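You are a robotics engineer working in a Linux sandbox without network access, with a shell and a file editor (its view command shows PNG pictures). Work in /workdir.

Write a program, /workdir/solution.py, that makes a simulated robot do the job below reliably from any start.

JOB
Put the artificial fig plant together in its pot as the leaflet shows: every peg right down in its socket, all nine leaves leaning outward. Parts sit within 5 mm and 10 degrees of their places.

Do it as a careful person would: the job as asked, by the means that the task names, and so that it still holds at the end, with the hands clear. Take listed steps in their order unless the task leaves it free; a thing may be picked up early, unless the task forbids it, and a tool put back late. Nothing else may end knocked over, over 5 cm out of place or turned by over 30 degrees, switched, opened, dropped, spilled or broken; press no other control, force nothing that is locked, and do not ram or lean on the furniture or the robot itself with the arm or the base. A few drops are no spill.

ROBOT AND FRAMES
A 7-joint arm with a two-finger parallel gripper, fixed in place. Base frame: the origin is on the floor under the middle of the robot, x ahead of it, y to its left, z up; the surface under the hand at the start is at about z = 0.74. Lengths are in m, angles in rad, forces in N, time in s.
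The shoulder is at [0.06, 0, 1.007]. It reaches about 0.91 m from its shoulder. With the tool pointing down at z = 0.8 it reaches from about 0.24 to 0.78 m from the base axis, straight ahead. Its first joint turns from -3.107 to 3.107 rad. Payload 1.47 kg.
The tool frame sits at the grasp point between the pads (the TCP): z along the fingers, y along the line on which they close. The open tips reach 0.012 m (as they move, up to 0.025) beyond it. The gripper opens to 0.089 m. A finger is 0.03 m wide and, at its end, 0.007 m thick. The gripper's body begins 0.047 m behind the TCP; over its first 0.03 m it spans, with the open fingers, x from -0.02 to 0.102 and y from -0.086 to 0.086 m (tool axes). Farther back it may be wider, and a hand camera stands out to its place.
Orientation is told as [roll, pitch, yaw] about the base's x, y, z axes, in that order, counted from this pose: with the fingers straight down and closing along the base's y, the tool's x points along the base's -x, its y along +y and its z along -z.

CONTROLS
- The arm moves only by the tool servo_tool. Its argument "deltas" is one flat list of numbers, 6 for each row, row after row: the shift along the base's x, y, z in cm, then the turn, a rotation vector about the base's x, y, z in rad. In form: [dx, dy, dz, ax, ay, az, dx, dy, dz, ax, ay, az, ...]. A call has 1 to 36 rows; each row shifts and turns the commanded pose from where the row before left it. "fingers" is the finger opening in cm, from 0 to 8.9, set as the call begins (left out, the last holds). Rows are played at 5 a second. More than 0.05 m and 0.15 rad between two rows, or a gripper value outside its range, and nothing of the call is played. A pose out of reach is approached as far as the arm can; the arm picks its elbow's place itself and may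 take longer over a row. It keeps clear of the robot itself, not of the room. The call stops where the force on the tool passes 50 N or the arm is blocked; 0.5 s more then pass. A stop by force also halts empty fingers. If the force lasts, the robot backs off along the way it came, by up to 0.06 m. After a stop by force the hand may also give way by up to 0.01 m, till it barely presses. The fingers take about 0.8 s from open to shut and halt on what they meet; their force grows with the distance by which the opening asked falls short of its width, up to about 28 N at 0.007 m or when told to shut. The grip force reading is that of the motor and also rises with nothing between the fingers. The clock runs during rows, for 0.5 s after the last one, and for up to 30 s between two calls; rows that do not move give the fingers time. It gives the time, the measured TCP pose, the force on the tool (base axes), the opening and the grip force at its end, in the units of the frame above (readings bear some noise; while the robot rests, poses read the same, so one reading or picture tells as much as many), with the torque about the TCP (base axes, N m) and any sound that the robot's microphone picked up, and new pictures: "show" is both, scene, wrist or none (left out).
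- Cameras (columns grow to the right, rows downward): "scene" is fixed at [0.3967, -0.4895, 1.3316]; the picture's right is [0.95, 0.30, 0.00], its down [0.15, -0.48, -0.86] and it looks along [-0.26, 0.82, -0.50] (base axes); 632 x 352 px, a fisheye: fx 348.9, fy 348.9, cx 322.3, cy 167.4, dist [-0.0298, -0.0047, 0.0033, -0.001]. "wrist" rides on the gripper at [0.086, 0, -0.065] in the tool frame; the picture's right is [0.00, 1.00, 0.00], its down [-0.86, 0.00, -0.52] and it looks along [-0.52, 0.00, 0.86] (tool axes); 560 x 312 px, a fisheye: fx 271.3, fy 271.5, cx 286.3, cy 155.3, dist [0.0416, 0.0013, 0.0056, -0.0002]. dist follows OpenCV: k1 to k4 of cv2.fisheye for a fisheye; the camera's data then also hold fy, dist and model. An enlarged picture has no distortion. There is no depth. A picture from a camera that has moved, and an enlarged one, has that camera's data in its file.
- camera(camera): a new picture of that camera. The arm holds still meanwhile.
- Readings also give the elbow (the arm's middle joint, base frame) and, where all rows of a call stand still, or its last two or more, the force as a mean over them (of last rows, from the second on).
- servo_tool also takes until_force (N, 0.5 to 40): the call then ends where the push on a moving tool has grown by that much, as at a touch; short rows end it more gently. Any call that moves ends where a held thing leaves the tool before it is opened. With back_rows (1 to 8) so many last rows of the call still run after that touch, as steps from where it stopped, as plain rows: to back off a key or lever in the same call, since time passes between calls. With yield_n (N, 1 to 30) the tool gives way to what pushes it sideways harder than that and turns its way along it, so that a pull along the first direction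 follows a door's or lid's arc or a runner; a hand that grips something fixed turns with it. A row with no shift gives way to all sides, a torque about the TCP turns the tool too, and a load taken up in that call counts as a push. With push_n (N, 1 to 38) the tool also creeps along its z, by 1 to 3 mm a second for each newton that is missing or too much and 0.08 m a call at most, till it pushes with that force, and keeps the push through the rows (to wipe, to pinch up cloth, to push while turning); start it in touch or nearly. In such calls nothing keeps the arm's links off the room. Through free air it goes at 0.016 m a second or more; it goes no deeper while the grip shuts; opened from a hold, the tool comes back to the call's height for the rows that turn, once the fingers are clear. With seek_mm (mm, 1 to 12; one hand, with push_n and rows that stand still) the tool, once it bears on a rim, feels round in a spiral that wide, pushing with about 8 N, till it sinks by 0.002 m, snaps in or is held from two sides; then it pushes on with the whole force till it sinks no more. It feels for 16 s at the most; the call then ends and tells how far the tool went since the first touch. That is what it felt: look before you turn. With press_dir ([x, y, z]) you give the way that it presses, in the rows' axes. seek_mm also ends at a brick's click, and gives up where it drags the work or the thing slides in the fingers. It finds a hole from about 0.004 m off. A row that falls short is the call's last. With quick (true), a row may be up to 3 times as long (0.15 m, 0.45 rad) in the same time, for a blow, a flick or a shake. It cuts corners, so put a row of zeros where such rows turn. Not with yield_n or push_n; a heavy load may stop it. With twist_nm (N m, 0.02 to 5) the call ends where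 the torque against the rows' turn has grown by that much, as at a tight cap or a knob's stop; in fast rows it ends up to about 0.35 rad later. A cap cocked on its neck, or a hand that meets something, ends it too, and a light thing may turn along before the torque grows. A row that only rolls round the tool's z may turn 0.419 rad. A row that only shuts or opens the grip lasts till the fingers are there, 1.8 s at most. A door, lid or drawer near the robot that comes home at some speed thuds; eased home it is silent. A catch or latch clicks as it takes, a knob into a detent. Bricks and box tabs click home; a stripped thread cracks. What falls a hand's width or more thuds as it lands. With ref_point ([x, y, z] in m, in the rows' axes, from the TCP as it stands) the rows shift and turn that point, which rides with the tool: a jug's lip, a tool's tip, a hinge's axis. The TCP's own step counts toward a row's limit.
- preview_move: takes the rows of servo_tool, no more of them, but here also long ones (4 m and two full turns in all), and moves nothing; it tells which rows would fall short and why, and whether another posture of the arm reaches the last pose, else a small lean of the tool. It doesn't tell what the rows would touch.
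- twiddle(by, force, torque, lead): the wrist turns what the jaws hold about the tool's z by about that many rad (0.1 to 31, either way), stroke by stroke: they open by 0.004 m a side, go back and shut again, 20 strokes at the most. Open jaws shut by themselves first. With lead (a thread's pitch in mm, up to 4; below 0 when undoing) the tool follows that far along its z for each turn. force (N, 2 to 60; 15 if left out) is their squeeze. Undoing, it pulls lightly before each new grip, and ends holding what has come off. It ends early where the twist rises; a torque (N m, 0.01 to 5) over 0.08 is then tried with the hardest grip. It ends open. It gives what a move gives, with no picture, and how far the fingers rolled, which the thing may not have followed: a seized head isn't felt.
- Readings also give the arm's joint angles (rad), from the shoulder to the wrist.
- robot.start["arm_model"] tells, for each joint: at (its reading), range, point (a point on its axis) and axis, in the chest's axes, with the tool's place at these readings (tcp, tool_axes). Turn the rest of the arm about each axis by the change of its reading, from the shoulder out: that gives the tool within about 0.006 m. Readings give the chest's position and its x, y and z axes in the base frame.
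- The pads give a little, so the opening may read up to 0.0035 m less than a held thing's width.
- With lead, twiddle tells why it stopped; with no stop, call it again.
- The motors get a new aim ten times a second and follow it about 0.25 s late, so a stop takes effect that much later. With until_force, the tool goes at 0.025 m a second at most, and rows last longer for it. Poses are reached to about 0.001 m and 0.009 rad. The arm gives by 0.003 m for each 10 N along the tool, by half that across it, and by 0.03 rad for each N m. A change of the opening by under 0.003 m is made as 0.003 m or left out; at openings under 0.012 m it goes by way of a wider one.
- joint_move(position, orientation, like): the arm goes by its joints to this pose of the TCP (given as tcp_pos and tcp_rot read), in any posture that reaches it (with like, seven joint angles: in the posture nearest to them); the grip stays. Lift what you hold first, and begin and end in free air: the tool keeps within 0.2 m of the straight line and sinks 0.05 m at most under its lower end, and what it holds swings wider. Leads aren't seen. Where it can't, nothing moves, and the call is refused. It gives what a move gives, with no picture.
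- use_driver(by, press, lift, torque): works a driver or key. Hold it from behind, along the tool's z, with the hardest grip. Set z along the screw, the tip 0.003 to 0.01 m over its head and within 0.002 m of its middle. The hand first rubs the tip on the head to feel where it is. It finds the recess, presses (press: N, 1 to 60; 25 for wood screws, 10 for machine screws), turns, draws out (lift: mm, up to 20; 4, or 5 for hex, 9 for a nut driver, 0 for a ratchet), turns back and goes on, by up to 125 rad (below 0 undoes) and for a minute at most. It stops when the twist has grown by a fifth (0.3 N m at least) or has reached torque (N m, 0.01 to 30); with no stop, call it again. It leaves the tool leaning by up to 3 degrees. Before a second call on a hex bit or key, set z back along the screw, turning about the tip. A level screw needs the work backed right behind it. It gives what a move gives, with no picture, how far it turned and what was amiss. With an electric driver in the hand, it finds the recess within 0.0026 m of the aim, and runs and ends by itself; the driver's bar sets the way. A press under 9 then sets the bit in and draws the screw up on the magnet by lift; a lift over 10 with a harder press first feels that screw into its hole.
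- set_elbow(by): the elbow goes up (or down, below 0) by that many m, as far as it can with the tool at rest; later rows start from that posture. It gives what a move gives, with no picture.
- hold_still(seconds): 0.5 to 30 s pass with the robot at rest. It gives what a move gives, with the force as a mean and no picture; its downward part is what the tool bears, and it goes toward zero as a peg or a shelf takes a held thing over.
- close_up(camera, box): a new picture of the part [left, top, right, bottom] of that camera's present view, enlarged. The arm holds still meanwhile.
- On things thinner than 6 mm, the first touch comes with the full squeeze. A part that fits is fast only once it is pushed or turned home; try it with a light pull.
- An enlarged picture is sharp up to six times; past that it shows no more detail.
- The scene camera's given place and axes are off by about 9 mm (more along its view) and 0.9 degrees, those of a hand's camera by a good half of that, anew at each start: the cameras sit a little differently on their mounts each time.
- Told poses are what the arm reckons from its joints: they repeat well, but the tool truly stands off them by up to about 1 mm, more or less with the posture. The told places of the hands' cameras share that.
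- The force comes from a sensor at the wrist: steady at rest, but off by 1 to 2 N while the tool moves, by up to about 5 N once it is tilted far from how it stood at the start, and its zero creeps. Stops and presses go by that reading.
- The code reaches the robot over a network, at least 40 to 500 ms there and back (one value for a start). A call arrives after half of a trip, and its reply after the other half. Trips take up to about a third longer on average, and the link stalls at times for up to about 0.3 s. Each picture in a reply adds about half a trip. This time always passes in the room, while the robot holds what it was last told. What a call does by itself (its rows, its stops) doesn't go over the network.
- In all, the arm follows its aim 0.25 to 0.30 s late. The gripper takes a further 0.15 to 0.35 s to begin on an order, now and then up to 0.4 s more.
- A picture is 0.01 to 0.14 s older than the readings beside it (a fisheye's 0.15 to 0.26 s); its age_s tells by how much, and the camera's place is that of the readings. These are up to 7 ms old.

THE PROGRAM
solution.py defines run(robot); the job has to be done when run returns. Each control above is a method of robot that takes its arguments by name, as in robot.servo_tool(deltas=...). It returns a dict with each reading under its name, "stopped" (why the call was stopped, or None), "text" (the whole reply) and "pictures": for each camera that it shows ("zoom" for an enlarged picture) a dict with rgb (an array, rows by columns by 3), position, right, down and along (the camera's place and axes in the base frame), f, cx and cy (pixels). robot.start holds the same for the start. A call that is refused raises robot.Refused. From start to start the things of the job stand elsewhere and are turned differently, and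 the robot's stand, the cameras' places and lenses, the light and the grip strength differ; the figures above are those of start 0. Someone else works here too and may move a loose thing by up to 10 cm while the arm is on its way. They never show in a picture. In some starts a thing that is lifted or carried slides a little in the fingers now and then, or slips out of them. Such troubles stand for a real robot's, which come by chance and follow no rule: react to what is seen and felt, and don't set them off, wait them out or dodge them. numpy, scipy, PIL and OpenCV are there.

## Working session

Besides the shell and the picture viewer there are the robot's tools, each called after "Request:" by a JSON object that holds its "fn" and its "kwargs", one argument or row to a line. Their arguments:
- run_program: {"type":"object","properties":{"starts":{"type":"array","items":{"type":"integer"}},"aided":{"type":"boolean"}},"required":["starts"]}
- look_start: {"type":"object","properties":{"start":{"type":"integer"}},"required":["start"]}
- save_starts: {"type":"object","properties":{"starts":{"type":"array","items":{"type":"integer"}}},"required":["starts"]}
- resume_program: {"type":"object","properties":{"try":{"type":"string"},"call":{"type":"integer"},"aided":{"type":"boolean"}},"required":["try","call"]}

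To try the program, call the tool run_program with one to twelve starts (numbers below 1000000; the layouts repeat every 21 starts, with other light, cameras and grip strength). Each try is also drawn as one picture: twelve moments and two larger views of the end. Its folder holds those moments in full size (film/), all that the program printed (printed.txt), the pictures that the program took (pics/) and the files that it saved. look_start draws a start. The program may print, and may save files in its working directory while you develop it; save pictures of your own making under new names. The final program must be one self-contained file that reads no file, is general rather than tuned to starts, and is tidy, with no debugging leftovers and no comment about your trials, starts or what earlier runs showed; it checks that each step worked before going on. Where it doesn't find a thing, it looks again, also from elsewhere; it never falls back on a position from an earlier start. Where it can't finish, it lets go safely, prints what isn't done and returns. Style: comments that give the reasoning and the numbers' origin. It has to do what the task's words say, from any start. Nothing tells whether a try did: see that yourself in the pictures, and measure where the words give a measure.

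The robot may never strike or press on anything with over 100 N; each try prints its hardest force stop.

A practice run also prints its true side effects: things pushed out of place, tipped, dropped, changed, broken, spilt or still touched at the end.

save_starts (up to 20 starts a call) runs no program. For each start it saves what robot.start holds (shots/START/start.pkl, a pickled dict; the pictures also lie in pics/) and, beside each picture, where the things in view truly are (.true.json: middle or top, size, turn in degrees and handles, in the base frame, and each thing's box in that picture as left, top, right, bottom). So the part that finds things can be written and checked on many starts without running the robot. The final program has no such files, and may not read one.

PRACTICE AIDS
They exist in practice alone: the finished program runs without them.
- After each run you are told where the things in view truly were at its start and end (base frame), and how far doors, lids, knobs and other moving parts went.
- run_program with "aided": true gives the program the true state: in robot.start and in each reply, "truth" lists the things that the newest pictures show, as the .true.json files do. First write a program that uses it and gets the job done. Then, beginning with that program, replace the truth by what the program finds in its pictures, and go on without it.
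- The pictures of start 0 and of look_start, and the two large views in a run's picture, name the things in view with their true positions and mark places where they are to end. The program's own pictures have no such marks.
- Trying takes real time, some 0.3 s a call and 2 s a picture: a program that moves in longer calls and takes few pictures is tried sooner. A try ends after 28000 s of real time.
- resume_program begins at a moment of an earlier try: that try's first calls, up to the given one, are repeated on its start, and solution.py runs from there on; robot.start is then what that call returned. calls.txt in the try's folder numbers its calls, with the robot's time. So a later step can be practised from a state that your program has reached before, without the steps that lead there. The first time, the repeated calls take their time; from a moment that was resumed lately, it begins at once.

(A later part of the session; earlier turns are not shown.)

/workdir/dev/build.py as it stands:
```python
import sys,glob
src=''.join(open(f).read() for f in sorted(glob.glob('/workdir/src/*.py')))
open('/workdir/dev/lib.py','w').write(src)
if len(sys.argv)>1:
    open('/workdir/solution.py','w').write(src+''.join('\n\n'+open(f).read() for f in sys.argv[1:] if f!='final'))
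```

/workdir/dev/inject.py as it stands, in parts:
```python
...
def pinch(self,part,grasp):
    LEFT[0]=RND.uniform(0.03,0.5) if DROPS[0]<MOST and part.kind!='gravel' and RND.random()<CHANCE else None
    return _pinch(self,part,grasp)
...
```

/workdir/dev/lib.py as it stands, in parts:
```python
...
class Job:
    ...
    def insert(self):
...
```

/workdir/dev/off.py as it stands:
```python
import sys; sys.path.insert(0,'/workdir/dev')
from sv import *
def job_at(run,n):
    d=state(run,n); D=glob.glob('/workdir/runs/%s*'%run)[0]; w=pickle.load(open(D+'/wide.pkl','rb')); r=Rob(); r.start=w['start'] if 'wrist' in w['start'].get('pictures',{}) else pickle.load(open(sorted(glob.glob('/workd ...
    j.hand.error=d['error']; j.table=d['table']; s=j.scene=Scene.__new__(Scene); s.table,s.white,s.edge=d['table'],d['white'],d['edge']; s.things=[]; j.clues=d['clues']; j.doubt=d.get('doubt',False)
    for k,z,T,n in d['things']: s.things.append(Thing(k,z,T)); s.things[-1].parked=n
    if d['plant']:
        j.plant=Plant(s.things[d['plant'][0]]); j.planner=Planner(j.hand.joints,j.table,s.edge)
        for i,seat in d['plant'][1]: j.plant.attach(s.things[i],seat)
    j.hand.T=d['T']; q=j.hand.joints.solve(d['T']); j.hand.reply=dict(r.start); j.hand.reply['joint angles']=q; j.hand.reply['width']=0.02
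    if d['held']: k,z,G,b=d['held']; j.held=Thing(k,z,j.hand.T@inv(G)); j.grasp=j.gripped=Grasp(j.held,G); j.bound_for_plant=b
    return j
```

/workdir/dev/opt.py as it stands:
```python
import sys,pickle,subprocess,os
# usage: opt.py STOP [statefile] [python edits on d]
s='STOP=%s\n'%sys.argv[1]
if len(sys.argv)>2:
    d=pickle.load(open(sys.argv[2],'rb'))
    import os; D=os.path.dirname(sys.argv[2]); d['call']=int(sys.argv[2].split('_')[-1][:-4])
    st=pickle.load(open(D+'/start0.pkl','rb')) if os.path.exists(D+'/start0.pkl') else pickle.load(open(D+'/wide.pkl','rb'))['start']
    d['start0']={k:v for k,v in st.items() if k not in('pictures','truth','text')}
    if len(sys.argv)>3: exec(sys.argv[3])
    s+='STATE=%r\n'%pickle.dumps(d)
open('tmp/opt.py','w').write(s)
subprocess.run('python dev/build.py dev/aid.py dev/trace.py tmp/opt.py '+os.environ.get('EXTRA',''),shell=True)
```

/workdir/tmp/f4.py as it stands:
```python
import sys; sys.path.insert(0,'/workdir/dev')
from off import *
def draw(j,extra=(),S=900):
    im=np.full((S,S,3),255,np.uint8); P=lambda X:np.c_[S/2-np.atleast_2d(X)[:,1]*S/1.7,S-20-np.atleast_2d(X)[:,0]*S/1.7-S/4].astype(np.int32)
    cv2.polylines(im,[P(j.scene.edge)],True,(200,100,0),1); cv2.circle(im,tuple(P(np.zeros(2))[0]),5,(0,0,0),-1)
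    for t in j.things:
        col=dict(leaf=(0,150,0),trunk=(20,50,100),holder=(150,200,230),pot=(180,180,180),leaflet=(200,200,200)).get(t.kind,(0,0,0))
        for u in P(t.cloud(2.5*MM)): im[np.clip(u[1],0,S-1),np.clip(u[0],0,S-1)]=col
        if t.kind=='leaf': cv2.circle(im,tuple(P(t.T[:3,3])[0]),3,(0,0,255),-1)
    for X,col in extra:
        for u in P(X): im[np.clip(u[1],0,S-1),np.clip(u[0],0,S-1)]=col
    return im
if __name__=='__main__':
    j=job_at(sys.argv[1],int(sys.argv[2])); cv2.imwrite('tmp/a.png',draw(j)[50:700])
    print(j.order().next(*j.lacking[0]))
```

```bash
cd /workdir && for r in 021_start46 031_start95; do dev/lg $r "truth gravel|Setback|truth white" | head -14 | cut -c1-100; done; dev/lg 038_start119 "truth gravel" | cut -c1-100; dev/lg 038_start122 "truth gravel" | cut -c1-100
```

```text
 0.0 #1 truth white plant pot [0.545,0.135,0.784] 0
 0.0 #1 truth gravel bed [0.553,-0.032,0.748] 0
 120.1 #64 truth gravel bed [0.552,-0.032,0.794] 0
 122.5 #66 truth gravel bed [0.546,0.135,0.872] 0
 126.5 #68 truth gravel bed [0.545,0.135,0.846] 0
 129.3 #70 truth gravel bed [0.545,0.134,0.839] 0
 135.2 #76 truth gravel bed [0.545,0.135,0.82] 0
 145.0 #82 truth gravel bed [0.545,0.135,0.831] 1
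 147.8 #82 >> Setback: the hand met something.
 149.5 #84 truth gravel bed [0.493,0.164,0.977] 21
 152.9 #86 truth gravel bed [0.575,0.185,0.977] 21
 158.4 #88 truth gravel bed [0.596,0.105,0.976] 21
 164.0 #90 truth gravel bed [0.515,0.085,0.977] 21
 220.0 #124 truth white plant pot [0.548,0.134,0.787] 3
 0.0 #1 truth white plant pot [0.544,-0.113,0.784] 0
 0.0 #1 truth gravel bed [0.248,-0.287,0.748] 0
 137.6 #117 >> Setback: the gravel bed slipped out of the fingers.
 179.3 #154 truth gravel bed [0.247,-0.286,0.793] 0
 181.6 #156 truth gravel bed [0.247,-0.286,0.866] 0
 183.2 #157 truth gravel bed [0.403,-0.243,0.877] 0
 185.3 #158 truth gravel bed [0.542,-0.115,0.872] 0
 189.5 #162 truth gravel bed [0.543,-0.113,0.846] 0
 192.1 #164 truth gravel bed [0.543,-0.113,0.839] 0
 194.1 #166 truth gravel bed [0.544,-0.113,0.82] 0
 0.0 #1 truth gravel bed [0.356,0.084,0.748] 0
 146.8 #102 truth gravel bed [0.356,0.084,0.793] 0
 149.3 #104 truth gravel bed [0.397,0.04,0.866] 0
 151.7 #105 truth gravel bed [0.494,0.076,0.872] 0
 155.1 #109 truth gravel bed [0.494,0.076,0.847] 0
 158.2 #111 truth gravel bed [0.494,0.075,0.839] 0
 160.8 #113 truth gravel bed [0.494,0.075,0.82] 0
 0.0 #1 truth gravel bed [0.366,-0.152,0.748] 0
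 123.9 #111 truth gravel bed [0.365,-0.152,0.794] 0
 126.1 #113 truth gravel bed [0.461,-0.079,0.865] 0
 127.9 #114 truth gravel bed [0.539,-0.149,0.871] 0
 131.3 #118 truth gravel bed [0.539,-0.149,0.847] 0
 134.5 #120 truth gravel bed [0.539,-0.149,0.84] 0
 136.3 #122 truth gravel bed [0.538,-0.149,0.82] 0
```

```bash
cd /workdir && sed -i "s/ and part.kind!='gravel' and / and /" dev/inject.py && EXTRA=dev/inject.py python dev/opt.py 99 && awk 'length>120' src/*.py
```

```text
(no output)
```

Request:
{"fn": "run_program", "kwargs": {
  "starts": [134,135,136,137,138,139,140,141],
  "aided": true
}}

```text
start 134: the program ran to its end; ended at 1780 s after 1014 calls; force stops 0; side effects: none; picture: runs/042_start134/film.png
truly, at the start (base frame, m): white plant pot middle [0.521, 0.091, 0.784], turned 23.0 degrees; gravel bed middle [0.324, 0.067, 0.748], turned -57.0 degrees; long trunk piece middle [0.299, 0.19, 0.782], turned 16.0 degrees; large plastic leaf middle [0.595, 0.233, 0.744], turned 177.0 degrees; large plastic leaf middle [0.531, 0.355, 0.797], turned 0.0 degrees; large plastic leaf middle [0.7, 0.425, 0.744], turned -9.0 degrees; medium trunk piece middle [0.398, 0.561, 0.778], turned 41.0 degrees; medium plastic leaf middle [0.556, -0.176, 0.8], turned 7.0 degrees; medium plastic leaf middle [0.565, -0.255, 0.8], turned 7.0 degrees; medium plastic leaf middle [0.574, -0.335, 0.8], turned 7.0 degrees; short trunk piece middle [0.277, 0.504, 0.774], turned -65.0 degrees; small plastic leaf middle [0.242, -0.114, 0.737], turned -130.0 degrees; small plastic leaf middle [0.391, -0.2, 0.759], turned 11.0 degrees; small plastic leaf middle [0.271, -0.31, 0.744], turned 100.0 degrees; plastic bud middle [0.414, -0.369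, 0.784], turned -83.0 degrees; stem holder middle [0.475, -0.266, 0.753], turned -83.0 degrees
truly, at the end (base frame, m): white plant pot middle [0.521, 0.091, 0.784], turned 23.0 degrees; gravel bed middle [0.521, 0.091, 0.82], turned -105.0 degrees; long trunk piece middle [0.514, 0.096, 0.851], turned 143.0 degrees; large plastic leaf middle [0.449, 0.146, 0.909], turned 143.0 degrees; large plastic leaf middle [0.51, 0.001, 0.909], turned -97.0 degrees; large plastic leaf middle [0.604, 0.126, 0.909], turned 23.0 degrees; medium trunk piece middle [0.522, 0.098, 0.91], turned -97.0 degrees; medium plastic leaf middle [0.576, 0.048, 0.967], turned -37.0 degrees; medium plastic leaf middle [0.53, 0.159, 0.967], turned 83.0 degrees; medium plastic leaf middle [0.458, 0.063, 0.967], turned -157.0 degrees; short trunk piece middle [0.516, 0.094, 0.961], turned 143.0 degrees; small plastic leaf middle [0.515, 0.04, 1.011], turned -97.0 degrees; small plastic leaf middle [0.48, 0.121, 1.011], turned 143.0 degrees; small plastic leaf middle [0.568, 0.11, 1.011], turned 23.0 degrees; plastic bud middle [0.521, 0.09, 1.013], turned 17.0 degrees
665 DROP large leaf at [0.59, 0.13] h 0.27 inland 0.31 axis 0.08
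670 Setback: the large leaf slipped out of the fingers.
770 Setback: the large leaf did not stay as it was put down.
1238 Setback: no way to take the small leaf as it lies.
1298 Setback: not where it was: small leaf.
1569 Setback: not where it was: bud.
1780 The plant is complete.
lacking 0 cpu 166 MB 309 191

start 135: the program ran to its end; ended at 1377 s after 895 calls; force stops 0; side effects: none; picture: runs/042_start135/film.png
truly, at the start (base frame, m): white plant pot middle [0.469, 0.012, 0.784], turned 82.0 degrees; gravel bed middle [0.296, -0.035, 0.748], turned -146.0 degrees; long trunk piece middle [0.286, 0.127, 0.782], turned -140.0 degrees; large plastic leaf middle [0.474, 0.146, 0.748], turned -171.0 degrees; large plastic leaf middle [0.531, 0.255, 0.797], turned 0.0 degrees; large plastic leaf middle [0.495, 0.458, 0.744], turned 30.0 degrees; medium trunk piece middle [0.327, 0.455, 0.777], turned 103.0 degrees; medium plastic leaf middle [0.53, -0.189, 0.744], turned -115.0 degrees; medium plastic leaf middle [0.552, -0.312, 0.744], turned -33.0 degrees; medium plastic leaf middle [0.573, -0.483, 0.744], turned -92.0 degrees; short trunk piece middle [0.258, 0.275, 0.774], turned 78.0 degrees; small plastic leaf middle [0.285, -0.191, 0.746], turned -101.0 degrees; small plastic leaf middle [0.402, -0.305, 0.761], turned -64.0 degrees; small plastic leaf middle [0.369, -0.407, 0.759], turned -57.0 degrees; plastic bud middle [0.273, -0.413, 0.784], turned -99.0 degrees; stem holder middle [0.36, -0.329, 0.753], turned -99.0 degrees
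truly, at the end (base frame, m): white plant pot middle [0.469, 0.013, 0.784], turned 82.0 degrees; gravel bed middle [0.468, 0.012, 0.82], turned -142.0 degrees; long trunk piece middle [0.47, 0.021, 0.851], turned 82.0 degrees; large plastic leaf middle [0.482, 0.102, 0.909], turned 82.0 degrees; large plastic leaf middle [0.385, -0.021, 0.909], turned -158.0 degrees; large plastic leaf middle [0.539, -0.043, 0.909], turned -38.0 degrees; medium trunk piece middle [0.468, 0.005, 0.91], turned 82.0 degrees; medium plastic leaf middle [0.534, 0.038, 0.967], turned 22.0 degrees; medium plastic leaf middle [0.459, -0.056, 0.967], turned -98.0 degrees; medium plastic leaf middle [0.415, 0.056, 0.967], turned 142.0 degrees; short trunk piece middle [0.474, 0.009, 0.961], turned -40.0 degrees; small plastic leaf middle [0.422, -0.005, 1.011], turned -160.0 degrees; small plastic leaf middle [0.509, -0.02, 1.011], turned -40.0 degrees; small plastic leaf middle [0.478, 0.063, 1.011], turned 80.0 degrees; plastic bud middle [0.47, 0.013, 1.013], turned -111.0 degrees; stem holder middle [0.425, 0.255, 0.753], turned -90.0 degrees
532 DROP medium trunk at [0.39, 0.33] h 0.24 inland 0.17 axis 0.32
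536 Setback: the medium trunk slipped out of the fingers.
585 DROP medium trunk at [0.54, 0.27] h 0.25 inland 0.29 axis 0.27
589 Setback: the medium trunk slipped out of the fingers.
1141 DROP small leaf at [0.52, -0.26] h 0.20 inland 0.30 axis 0.28
1146 Setback: the small leaf slipped out of the fingers.
1377 The plant is complete.
lacking 0 cpu 126 MB 280 179

start 136: the program ran to its end; ended at 1625 s after 1277 calls; force stops 0; side effects: none; picture: runs/042_start136/film.png
truly, at the start (base frame, m): white plant pot middle [0.448, -0.024, 0.784], turned 176.0 degrees; gravel bed middle [0.295, -0.035, 0.748], turned -92.0 degrees; long trunk piece middle [0.689, 0.357, 0.782], turned 132.0 degrees; large plastic leaf middle [0.487, 0.106, 0.797], turned -12.0 degrees; large plastic leaf middle [0.506, 0.192, 0.797], turned -12.0 degrees; large plastic leaf middle [0.505, 0.311, 0.745], turned -105.0 degrees; medium trunk piece middle [0.364, 0.232, 0.782], turned 92.0 degrees; medium plastic leaf middle [0.548, -0.197, 0.744], turned -4.0 degrees; medium plastic leaf middle [0.581, -0.292, 0.744], turned 85.0 degrees; medium plastic leaf middle [0.484, -0.428, 0.755], turned 147.0 degrees; short trunk piece middle [0.304, 0.454, 0.774], turned 60.0 degrees; small plastic leaf middle [0.416, -0.198, 0.744], turned -43.0 degrees; small plastic leaf middle [0.323, -0.273, 0.757], turned 31.0 degrees; small plastic leaf middle [0.431, -0.314, 0.759], turned 52.0 degrees; plastic bud middle [0.343, -0.47, 0.784], turned -90.0 degrees; stem holder middle [0.416, -0.374, 0.753], turned -90.0 degrees
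truly, at the end (base frame, m): white plant pot middle [0.448, -0.024, 0.784], turned 176.0 degrees; gravel bed middle [0.448, -0.024, 0.82], turned -109.0 degrees; long trunk piece middle [0.453, -0.016, 0.851], turned 56.0 degrees; large plastic leaf middle [0.498, 0.051, 0.909], turned 56.0 degrees; large plastic leaf middle [0.358, -0.017, 0.909], turned 176.0 degrees; large plastic leaf middle [0.488, -0.105, 0.909], turned -64.0 degrees; medium trunk piece middle [0.443, -0.03, 0.91], turned 55.0 degrees; medium plastic leaf middle [0.419, 0.04, 0.967], turned 115.0 degrees; medium plastic leaf middle [0.408, -0.08, 0.967], turned -125.0 degrees; medium plastic leaf middle [0.517, -0.029, 0.967], turned -5.0 degrees; short trunk piece middle [0.45, -0.029, 0.961], turned -65.0 degrees; small plastic leaf middle [0.468, -0.07, 1.011], turned -67.0 degrees; small plastic leaf middle [0.397, -0.019, 1.011], turned 175.0 degrees; small plastic leaf middle [0.47, -0.02, 0.924], turned 32.0 degrees; plastic bud middle [0.343, -0.47, 0.784], turned -90.0 degrees; stem holder middle [0.416, -0.374, 0.753], turned -90.0 degrees
389 DROP large leaf at [0.52, 0.15] h 0.26 inland 0.30 axis 0.19
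392 Setback: the large leaf slipped out of the fingers.
665 DROP medium leaf at [0.53, -0.32] h 0.20 inland 0.31 axis 0.30
668 Setback: the medium leaf slipped out of the fingers.
775 Setback: the medium leaf slipped out of the fingers.
851 DROP medium leaf at [0.64, 0.13] h 0.12 inland 0.27 axis 0.25
854 Setback: the medium leaf slipped out of the fingers.
924 Setback: the medium leaf slipped out of the fingers.
1006 Setback: the medium leaf did not stay as it was put down.
1203 DROP small leaf at [0.49, -0.02] h 0.35 inland 0.27 axis 0.04
1206 Setback: the small leaf slipped out of the fingers.
1623 Setback: not found: small leaf.
1625 Not done. Still to be put in: small leaf, bud
lacking 2 cpu 157 MB 304 194

start 137: the program ran to its end; ended at 2228 s after 1495 calls; force stops 0; side effects: none; picture: runs/042_start137/film.png
truly, at the start (base frame, m): white plant pot middle [0.544, -0.113, 0.784], turned -164.0 degrees; gravel bed middle [0.248, -0.287, 0.748], turned 102.0 degrees; long trunk piece middle [0.393, 0.051, 0.782], turned 75.0 degrees; large plastic leaf middle [0.621, 0.093, 0.744], turned -122.0 degrees; large plastic leaf middle [0.531, 0.255, 0.797], turned 0.0 degrees; large plastic leaf middle [0.711, 0.291, 0.744], turned -6.0 degrees; medium trunk piece middle [0.4, 0.154, 0.782], turned 19.0 degrees; medium plastic leaf middle [0.612, -0.24, 0.744], turned 17.0 degrees; medium plastic leaf middle [0.518, -0.35, 0.8], turned 1.0 degrees; medium plastic leaf middle [0.476, -0.465, 0.754], turned -177.0 degrees; short trunk piece middle [0.513, 0.068, 0.774], turned 3.0 degrees; small plastic leaf middle [0.385, -0.159, 0.744], turned -40.0 degrees; small plastic leaf middle [0.366, -0.273, 0.759], turned 150.0 degrees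; small plastic leaf middle [0.383, -0.385, 0.797], turned 1.0 degrees; plastic bud middle [0.357, -0.45, 0.784], turned -89.0 degrees; stem holder middle [0.425, 0.255, 0.753], turned -90.0 degrees
truly, at the end (base frame, m): white plant pot middle [0.544, -0.113, 0.784], turned -164.0 degrees; gravel bed middle [0.544, -0.112, 0.82], turned 69.0 degrees; long trunk piece middle [0.55, -0.119, 0.851], turned -44.0 degrees; large plastic leaf middle [0.608, -0.175, 0.909], turned -44.0 degrees; large plastic leaf middle [0.565, -0.025, 0.909], turned 76.0 degrees; large plastic leaf middle [0.457, -0.137, 0.909], turned -164.0 degrees; medium trunk piece middle [0.539, -0.106, 0.911], turned -44.0 degrees; medium plastic leaf middle [0.496, -0.061, 0.966], turned 136.0 degrees; medium plastic leaf middle [0.642, -0.187, 0.76], turned -26.0 degrees; medium plastic leaf middle [0.612, -0.09, 0.965], turned 16.0 degrees; small plastic leaf middle [0.321, -0.541, 0.744], turned 180.0 degrees; small plastic leaf middle [0.466, -0.56, 0.744], turned -150.0 degrees; small plastic leaf middle [0.581, 0.279, 0.744], turned 89.0 degrees; plastic bud middle [0.358, -0.45, 0.784], turned -89.0 degrees; leaflet middle [0.799, -0.229, 0.873], turned -95.0 degrees; stem holder middle [0.429, -0.352, 0.753], turned -89.0 degrees
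274 Setback: the gravel bed slipped out of the fingers.
418 Setback: not where it was: small leaf.
525 DROP medium leaf at [0.49, -0.37] h 0.19 inland 0.27 axis 0.26
529 Setback: the medium leaf slipped out of the fingers.
634 DROP large leaf at [0.61, 0.05] h 0.09 inland 0.30 axis 0.18
638 Setback: the large leaf slipped out of the fingers.
703 Setback: no free way for the hand.
706 DROP large leaf at [0.57, 0.01] h 0.22 inland 0.34 axis 0.13
711 Setback: the large leaf slipped out of the fingers.
894 Setback: the large leaf did not stay as it was put down.
1266 DROP medium leaf at [0.58, -0.26] h 0.27 inland 0.33 axis 0.16
1270 Setback: the medium leaf slipped out of the fingers.
1347 Setback: the medium leaf had to be pushed free.
1421 Setback: the medium leaf had to be pushed free.
1512 Setback: the medium leaf had to be pushed free.
1585 Setback: the medium leaf had to be pushed free.
1662 Setback: the medium leaf had to be pushed free.
1716 Setback: no free way for the hand.
1750 Setback: the medium leaf had to be pushed free.
1827 Setback: the medium leaf had to be pushed free.
1883 Setback: no free way for the hand.
1894 Setback: no free way for the hand.
1926 Setback: the medium leaf had to be pushed free.
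2003 Setback: the medium leaf had to be pushed free.
2075 Setback: the medium leaf had to be pushed free.
2150 Setback: the medium leaf had to be pushed free.
2226 Setback: the medium leaf had to be pushed free.
2228 Not done. Still to be put in: medium leaf, short trunk, small leaf, small leaf, small leaf, bud
lacking 6 cpu 327 MB 310 252

start 138: the program ran to its end; ended at 1824 s after 1220 calls; force stops 0; side effects: none; picture: runs/042_start138/film.png
truly, at the start (base frame, m): white plant pot middle [0.557, -0.105, 0.784], turned -54.0 degrees; gravel bed middle [0.359, -0.004, 0.748], turned 98.0 degrees; long trunk piece middle [0.598, 0.041, 0.787], turned -128.0 degrees; large plastic leaf middle [0.722, 0.059, 0.797], turned 11.0 degrees; large plastic leaf middle [0.705, 0.146, 0.797], turned 11.0 degrees; large plastic leaf middle [0.497, 0.412, 0.744], turned 16.0 degrees; medium trunk piece middle [0.362, 0.442, 0.777], turned -139.0 degrees; medium plastic leaf middle [0.609, -0.245, 0.744], turned -8.0 degrees; medium plastic leaf middle [0.557, -0.371, 0.747], turned -65.0 degrees; medium plastic leaf middle [0.638, -0.52, 0.744], turned 55.0 degrees; short trunk piece middle [0.394, 0.14, 0.774], turned -77.0 degrees; small plastic leaf middle [0.436, -0.1, 0.744], turned 56.0 degrees; small plastic leaf middle [0.29, -0.383, 0.736], turned -180.0 degrees; small plastic leaf middle [0.418, -0.445, 0.797], turned 2.0 degrees; plastic bud middle [0.393, -0.51, 0.784], turned -88.0 degrees; stem holder middle [0.463, -0.412, 0.753], turned -88.0 degrees
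truly, at the end (base frame, m): white plant pot middle [0.557, -0.105, 0.784], turned -54.0 degrees; gravel bed middle [0.557, -0.106, 0.82], turned 111.0 degrees; long trunk piece middle [0.548, -0.106, 0.851], turned -174.0 degrees; large plastic leaf middle [0.592, -0.022, 0.909], turned 66.0 degrees; large plastic leaf middle [0.467, -0.114, 0.909], turned -174.0 degrees; large plastic leaf middle [0.61, -0.177, 0.909], turned -54.0 degrees; medium trunk piece middle [0.554, -0.112, 0.91], turned 67.0 degrees; medium plastic leaf middle [0.626, -0.097, 0.967], turned 7.0 degrees; medium plastic leaf middle [0.531, -0.169, 0.967], turned -113.0 degrees; medium plastic leaf middle [0.517, -0.049, 0.967], turned 127.0 degrees; short trunk piece middle [0.56, -0.099, 0.961], turned 67.0 degrees; small plastic leaf middle [0.507, -0.11, 1.011], turned -173.0 degrees; small plastic leaf middle [0.588, -0.146, 1.011], turned -53.0 degrees; small plastic leaf middle [0.578, -0.058, 1.011], turned 67.0 degrees; plastic bud middle [0.558, -0.105, 1.013], turned 21.0 degrees; stem holder middle [0.591, 0.133, 0.753], turned -83.0 degrees
224 DROP medium leaf at [0.68, -0.2] h 0.12 inland 0.27 axis 0.15
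228 Setback: the medium leaf slipped out of the fingers.
356 Setback: the medium leaf had to be pushed free.
483 DROP medium leaf at [0.64, -0.11] h 0.18 inland 0.32 axis 0.08
486 Setback: the medium leaf slipped out of the fingers.
554 DROP medium leaf at [0.65, -0.04] h 0.19 inland 0.31 axis 0.11
557 Setback: the medium leaf slipped out of the fingers.
650 Setback: the medium leaf had to be pushed free.
722 Setback: the medium leaf had to be pushed free.
855 Setback: the medium leaf did not stay as it was put down.
946 DROP large leaf at [0.69, 0.2] h 0.17 inland 0.27 axis 0.34
950 Setback: the large leaf slipped out of the fingers.
1042 DROP large leaf at [0.52, 0.31] h 0.15 inland 0.20 axis 0.42
1046 Setback: the large leaf slipped out of the fingers.
1824 The plant is complete.
lacking 0 cpu 222 MB 279 186

start 139: the program ran to its end; ended at 1138 s after 823 calls; force stops 0; side effects: none; picture: runs/042_start139/film.png
truly, at the start (base frame, m): white plant pot middle [0.462, 0.333, 0.784], turned -52.0 degrees; gravel bed middle [0.565, 0.417, 0.748], turned -49.0 degrees; long trunk piece middle [0.529, 0.2, 0.782], turned -165.0 degrees; large plastic leaf middle [0.363, 0.529, 0.797], turned 45.0 degrees; large plastic leaf middle [0.324, 0.659, 0.744], turned 137.0 degrees; large plastic leaf middle [0.254, 0.781, 0.744], turned 58.0 degrees; medium trunk piece middle [0.371, 0.248, 0.777], turned -157.0 degrees; medium plastic leaf middle [0.611, 0.294, 0.744], turned 118.0 degrees; medium plastic leaf middle [0.731, 0.107, 0.8], turned 48.0 degrees; medium plastic leaf middle [0.813, -0.001, 0.755], turned 177.0 degrees; short trunk piece middle [0.064, 0.627, 0.774], turned 53.0 degrees; small plastic leaf middle [0.545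, 0.057, 0.759], turned 17.0 degrees; small plastic leaf middle [0.615, 0.027, 0.797], turned 48.0 degrees; small plastic leaf middle [0.744, -0.059, 0.747], turned -55.0 degrees; plastic bud middle [0.692, -0.079, 0.784], turned -42.0 degrees; stem holder middle [0.226, 0.516, 0.753], turned -45.0 degrees
truly, at the end (base frame, m): white plant pot middle [0.462, 0.333, 0.784], turned -52.0 degrees; gravel bed middle [0.462, 0.333, 0.82], turned -29.0 degrees; long trunk piece middle [0.467, 0.326, 0.851], turned -52.0 degrees; large plastic leaf middle [0.494, 0.417, 0.909], turned 68.0 degrees; large plastic leaf middle [0.373, 0.319, 0.909], turned -172.0 degrees; large plastic leaf middle [0.517, 0.262, 0.909], turned -52.0 degrees; medium trunk piece middle [0.46, 0.327, 0.911], turned 68.0 degrees; medium plastic leaf middle [0.533, 0.345, 0.965], turned 8.0 degrees; medium plastic leaf middle [0.664, 0.415, 0.76], turned 160.0 degrees; medium plastic leaf middle [0.421, 0.391, 0.966], turned 128.0 degrees; short trunk piece middle [0.064, 0.627, 0.774], turned 53.0 degrees
291 DROP large leaf at [0.35, 0.56] h 0.13 inland 0.32 axis 0.25
295 Setback: the large leaf slipped out of the fingers.
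393 Setback: the large leaf did not stay as it was put down.
686 Setback: no free way for the hand.
700 Setback: no free way for the hand.
761 DROP large leaf at [0.39, 0.52] h 0.10 inland 0.32 axis 0.19
765 Setback: the large leaf slipped out of the fingers.
847 Setback: the large leaf did not stay as it was put down.
1042 DROP medium leaf at [0.59, 0.3] h 0.35 inland 0.30 axis 0.13
1046 Setback: the medium leaf slipped out of the fingers.
1084 Setback: no free way for the hand.
1135 Setback: no free way for the hand.
1135 Setback: no free way for the hand.
1135 Setback: no free way for the hand.
1135 Setback: no free way for the hand.
1135 Setback: no free way for the hand.
1135 Setback: no free way for the hand.
1135 Setback: no free way for the hand.
1135 Setback: no free way for the hand.
1135 Setback: no free way for the hand.
1135 Setback: no free way for the hand.
1135 Setback: no free way for the hand.
1135 Setback: no free way for the hand.
1135 Setback: no free way for the hand.
1135 Setback: no free way for the hand.
1135 Setback: no free way for the hand.
1135 Setback: no free way for the hand.
1138 Not done. Still to be put in: medium leaf, short trunk, small leaf, small leaf, small leaf, bud
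lacking 6 cpu 147 MB 398 192

start 140: the program ran to its end; ended at 1418 s after 1094 calls; force stops 0; side effects: none; picture: runs/042_start140/film.png
truly, at the start (base frame, m): white plant pot middle [0.494, 0.076, 0.784], turned 160.0 degrees; gravel bed middle [0.356, 0.084, 0.748], turned -91.0 degrees; long trunk piece middle [0.636, 0.205, 0.782], turned -35.0 degrees; large plastic leaf middle [0.606, 0.347, 0.797], turned -12.0 degrees; large plastic leaf middle [0.624, 0.433, 0.797], turned -12.0 degrees; large plastic leaf middle [0.642, 0.519, 0.797], turned -12.0 degrees; medium trunk piece middle [0.349, 0.411, 0.777], turned -166.0 degrees; medium plastic leaf middle [0.602, -0.056, 0.744], turned 179.0 degrees; medium plastic leaf middle [0.655, -0.156, 0.744], turned 10.0 degrees; medium plastic leaf middle [0.61, -0.328, 0.744], turned 153.0 degrees; short trunk piece middle [0.44, 0.228, 0.774], turned -131.0 degrees; small plastic leaf middle [0.408, -0.071, 0.797], turned -20.0 degrees; small plastic leaf middle [0.386, -0.131, 0.797], turned -20.0 degrees; small plastic leaf middle [0.364, -0.191, 0.797], turned -20.0 degrees; plastic bud middle [0.317, -0.242, 0.784], turned -110.0 degrees; stem holder middle [0.418, -0.177, 0.753], turned -110.0 degrees
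truly, at the end (base frame, m): white plant pot middle [0.494, 0.076, 0.784], turned 160.0 degrees; gravel bed middle [0.494, 0.076, 0.82], turned -125.0 degrees; long trunk piece middle [0.495, 0.067, 0.851], turned -80.0 degrees; large plastic leaf middle [0.409, 0.106, 0.909], turned 160.0 degrees; large plastic leaf middle [0.509, -0.013, 0.909], turned -80.0 degrees; large plastic leaf middle [0.563, 0.134, 0.909], turned 40.0 degrees; medium trunk piece middle [0.488, 0.071, 0.91], turned 40.0 degrees; medium plastic leaf middle [0.559, 0.052, 0.967], turned -20.0 degrees; medium plastic leaf middle [0.482, 0.144, 0.967], turned 100.0 degrees; medium plastic leaf middle [0.44, 0.032, 0.967], turned -140.0 degrees; short trunk piece middle [0.495, 0.07, 0.961], turned -80.0 degrees; small plastic leaf middle [0.502, 0.026, 1.011], turned -80.0 degrees; small plastic leaf middle [0.446, 0.094, 1.011], turned 160.0 degrees; small plastic leaf middle [0.533, 0.109, 1.011], turned 40.0 degrees; plastic bud middle [0.494, 0.076, 1.013], turned -2.0 degrees; stem holder middle [0.419, -0.177, 0.753], turned -110.0 degrees
249 DROP small leaf at [0.47, -0.38] h 0.13 inland 0.13 axis 0.45
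253 Setback: the small leaf slipped out of the fingers.
339 DROP large leaf at [0.64, 0.34] h 0.13 inland 0.32 axis 0.30
342 Setback: the large leaf slipped out of the fingers.
456 DROP large leaf at [0.55, 0.26] h 0.23 inland 0.28 axis 0.20
459 Setback: the large leaf slipped out of the fingers.
543 Setback: the large leaf did not stay as it was put down.
616 DROP large leaf at [0.54, 0.21] h 0.24 inland 0.27 axis 0.14
620 Setback: the large leaf slipped out of the fingers.
725 Setback: the large leaf did not stay as it was put down.
801 DROP large leaf at [0.72, 0.32] h 0.05 inland 0.24 axis 0.33
804 Setback: the large leaf slipped out of the fingers.
1418 The plant is complete.
lacking 0 cpu 158 MB 283 181

start 141: the program ran to its end; ended at 926 s after 662 calls; force stops 0; side effects: none; picture: runs/042_start141/film.png
truly, at the start (base frame, m): white plant pot middle [0.556, 0.36, 0.784], turned 117.0 degrees; gravel bed middle [0.427, 0.223, 0.748], turned -55.0 degrees; long trunk piece middle [0.267, 0.415, 0.787], turned 52.0 degrees; large plastic leaf middle [0.511, 0.556, 0.744], turned 123.0 degrees; large plastic leaf middle [0.288, 0.554, 0.797], turned 40.0 degrees; large plastic leaf middle [0.289, 0.711, 0.744], turned 50.0 degrees; medium trunk piece middle [0.344, 0.321, 0.778], turned 15.0 degrees; medium plastic leaf middle [0.662, 0.262, 0.8], turned 53.0 degrees; medium plastic leaf middle [0.726, 0.213, 0.8], turned 53.0 degrees; medium plastic leaf middle [0.79, 0.165, 0.8], turned 53.0 degrees; short trunk piece middle [0.136, 0.563, 0.778], turned -59.0 degrees; small plastic leaf middle [0.517, 0.042, 0.744], turned -52.0 degrees; small plastic leaf middle [0.614, -0.079, 0.744], turned -76.0 degrees; small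 plastic leaf middle [0.656, 0.053, 0.759], turned -126.0 degrees; plastic bud middle [0.704, 0.025, 0.784], turned -37.0 degrees; stem holder middle [0.671, 0.142, 0.753], turned -37.0 degrees
truly, at the end (base frame, m): white plant pot middle [0.556, 0.36, 0.784], turned 117.0 degrees; gravel bed middle [0.556, 0.36, 0.82], turned -115.0 degrees; long trunk piece middle [0.552, 0.369, 0.851], turned 116.0 degrees; large plastic leaf middle [0.647, 0.355, 0.909], turned -4.0 degrees; large plastic leaf middle [0.519, 0.444, 0.908], turned 116.0 degrees; large plastic leaf middle [0.548, 0.741, 0.767], turned -110.0 degrees; medium trunk piece middle [0.344, 0.321, 0.778], turned 15.0 degrees; medium plastic leaf middle [0.05, 0.606, 0.744], turned -150.0 degrees; medium plastic leaf middle [0.726, 0.213, 0.8], turned 53.0 degrees; medium plastic leaf middle [0.79, 0.165, 0.8], turned 53.0 degrees; short trunk piece middle [0.136, 0.563, 0.778], turned -59.0 degrees; small plastic leaf middle [0.631, -0.005, 0.744], turned -60.0 degrees; small plastic leaf middle [0.614, -0.079, 0.744], turned -76.0 degrees; small plastic leaf middle [0.73, -0.111, 0.744], turned 90.0 degrees; stem holder middle [0.207, 0.487, 0.753], turned -50.0 degrees
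472 DROP large leaf at [0.33, 0.59] h 0.14 inland 0.33 axis 0.33
475 Setback: the large leaf slipped out of the fingers.
517 DROP large leaf at [0.41, 0.43] h 0.26 inland 0.27 axis 0.16
520 Setback: the large leaf slipped out of the fingers.
607 Setback: the large leaf did not stay as it was put down.
650 DROP large leaf at [0.35, 0.56] h 0.25 inland 0.33 axis 0.29
654 Setback: the large leaf slipped out of the fingers.
696 DROP large leaf at [0.37, 0.5] h 0.19 inland 0.30 axis 0.23
699 Setback: the large leaf slipped out of the fingers.
778 Setback: the large leaf did not stay as it was put down.
816 DROP large leaf at [0.41, 0.62] h 0.30 inland 0.28 axis 0.29
819 Setback: the large leaf slipped out of the fingers.
900 Setback: the large leaf had to be pushed free.
913 Setback: no free way for the hand.
913 Setback: no free way for the hand.
913 Setback: no free way for the hand.
913 Setback: no free way for the hand.
913 Setback: no free way for the hand.
913 Setback: no free way for the hand.
913 Setback: no free way for the hand.
913 Setback: no free way for the hand.
926 Not done. Still to be put in: large leaf, medium trunk, medium leaf, medium leaf, medium leaf, short trunk, small leaf, small leaf, small leaf, bud
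lacking 10 cpu 199 MB 392 168
```

```bash
cd /workdir; cat > tmp/f10.py <<'EOF'
import sys; sys.path.insert(0,'/workdir/tmp')
from f4 import *
ims=[]
for a in sys.argv[1:]:
    run,n=a.split(':'); j=job_at(run,int(n)); im=draw(j,S=1400); c=j.plant.pot.T[:3,3]
    u=np.array([700-c[1]*1400/1.7,1380-c[0]*1400/1.7-350]).astype(int); cv2.line(im,(700,1030),tuple(u),(0,0,255),1)
    im=cv2.copyMakeBorder(im,400,400,400,400,cv2.BORDER_CONSTANT,value=(255,255,255)); ims.append(im[u[1]+400-330:u[1]+400+270,u[0]+400-360:u[0]+400+280])
cv2.imwrite('tmp/a.png',np.hstack(ims))
EOF
for r in 137 139 141; do dev/lg 042_start$r "Setback|PUSH|TAKE|PARK|REFUSED|PREVIEW" 110 | uniq -f2 | tail -34 | head -12;  ls runs/042_start$r/state*| sed 's/.*state_//; s/.pkl//' | sort -n | tail -14| tr '\n' ' '; echo; done
```

```text
1174.5 #829 PARK
1192.4 #839 TAKE medium leaf [ 0.532 -0.376 0.754] tilt 47 True
1237.4 #870 TAKE medium leaf [ 0.643 -0.561 0.752] tilt 54 True
1269.9 #895 >> Setback: the medium leaf slipped out of the fingers.
1314.7 #930 PUSH medium leaf [ 0.64 -0.182 0.752] tilt 131
1346.8 #940 >> Setback: the medium leaf had to be pushed free.
1393.5 #977 PUSH medium leaf [ 0.627 -0.151 0.752] tilt 131
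1421.1 #986 >> Setback: the medium leaf had to be pushed free.
1468.5 #1023 PUSH medium leaf [ 0.591 -0.143 0.757] tilt 135
1511.5 #1033 >> Setback: the medium leaf had to be pushed free.
1557.9 #1070 PUSH medium leaf [ 0.619 -0.146 0.751] tilt 130
1584.8 #1080 >> Setback: the medium leaf had to be pushed free.
1147 1169 1202 1224 1253 1275 1311 1333 1362 1384 1410 1432 1460 1482 
1083.8 #781 >> Setback: no free way for the hand.
1083.8 #781 TAKE medium leaf [0.864 0.011 0.751] tilt 45 True
1135.0 #815 PUSH medium leaf [0.712 0.398 0.752] tilt 130
1135.0 #815 >> Setback: no free way for the hand.
1135.0 #815 PUSH medium leaf [0.712 0.398 0.752] tilt 130
1135.0 #815 >> Setback: no free way for the hand.
1135.0 #815 PUSH medium leaf [0.712 0.398 0.752] tilt 130
1135.0 #815 >> Setback: no free way for the hand.
1135.0 #815 PUSH medium leaf [0.712 0.398 0.752] tilt 130
1135.0 #815 >> Setback: no free way for the hand.
1135.0 #815 PUSH medium leaf [0.712 0.398 0.752] tilt 130
1135.0 #815 >> Setback: no free way for the hand.
493 533 553 569 590 616 626 656 690 725 747 762 781 815 
 447.1 #333 TAKE large leaf [0.211 0.691 0.751] tilt 41 True
 475.2 #357 >> Setback: the large leaf slipped out of the fingers.
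 490.6 #371 TAKE large leaf [0.176 0.683 0.752] tilt 41 True
 520.2 #394 >> Setback: the large leaf slipped out of the fingers.
 549.7 #423 TAKE large leaf [0.237 0.595 0.767] tilt 149 False
 573.7 #442 PARK
 607.4 #453 >> Setback: the large leaf did not stay as it was put down.
 622.0 #464 TAKE large leaf [0.114 0.709 0.752] tilt 41 True
 654.0 #488 >> Setback: the large leaf slipped out of the fingers.
 671.7 #508 TAKE large leaf [0.26 0.587 0.752] tilt 44 True
 699.2 #528 >> Setback: the large leaf slipped out of the fingers.
 732.9 #560 TAKE large leaf [0.339 0.652 0.766] tilt 148 False
423 453 464 488 508 528 539 560 587 598 620 629 638 659 
```

```bash
cd /workdir && ls && wc -l src/*.py && cp -r src src_bak_042 && python dev/build.py final && wc -l solution.py && awk 'length>120' src/*.py | wc -l
```

```text
dev
pics
runs
shots
solution.py
src
src_bak_021
src_bak_023
src_bak_026
src_bak_030
src_bak_031
src_bak_032
src_bak_036
src_bak_038
src_bak_039
start0
tmp
   415 src/a_geom.py
   230 src/b_sight.py
   210 src/c_arm.py
   142 src/d_room.py
   293 src/e_find.py
   388 src/f_plan.py
   194 src/g_plant.py
   539 src/h_job.py
  2411 total
2411 solution.py
0
```

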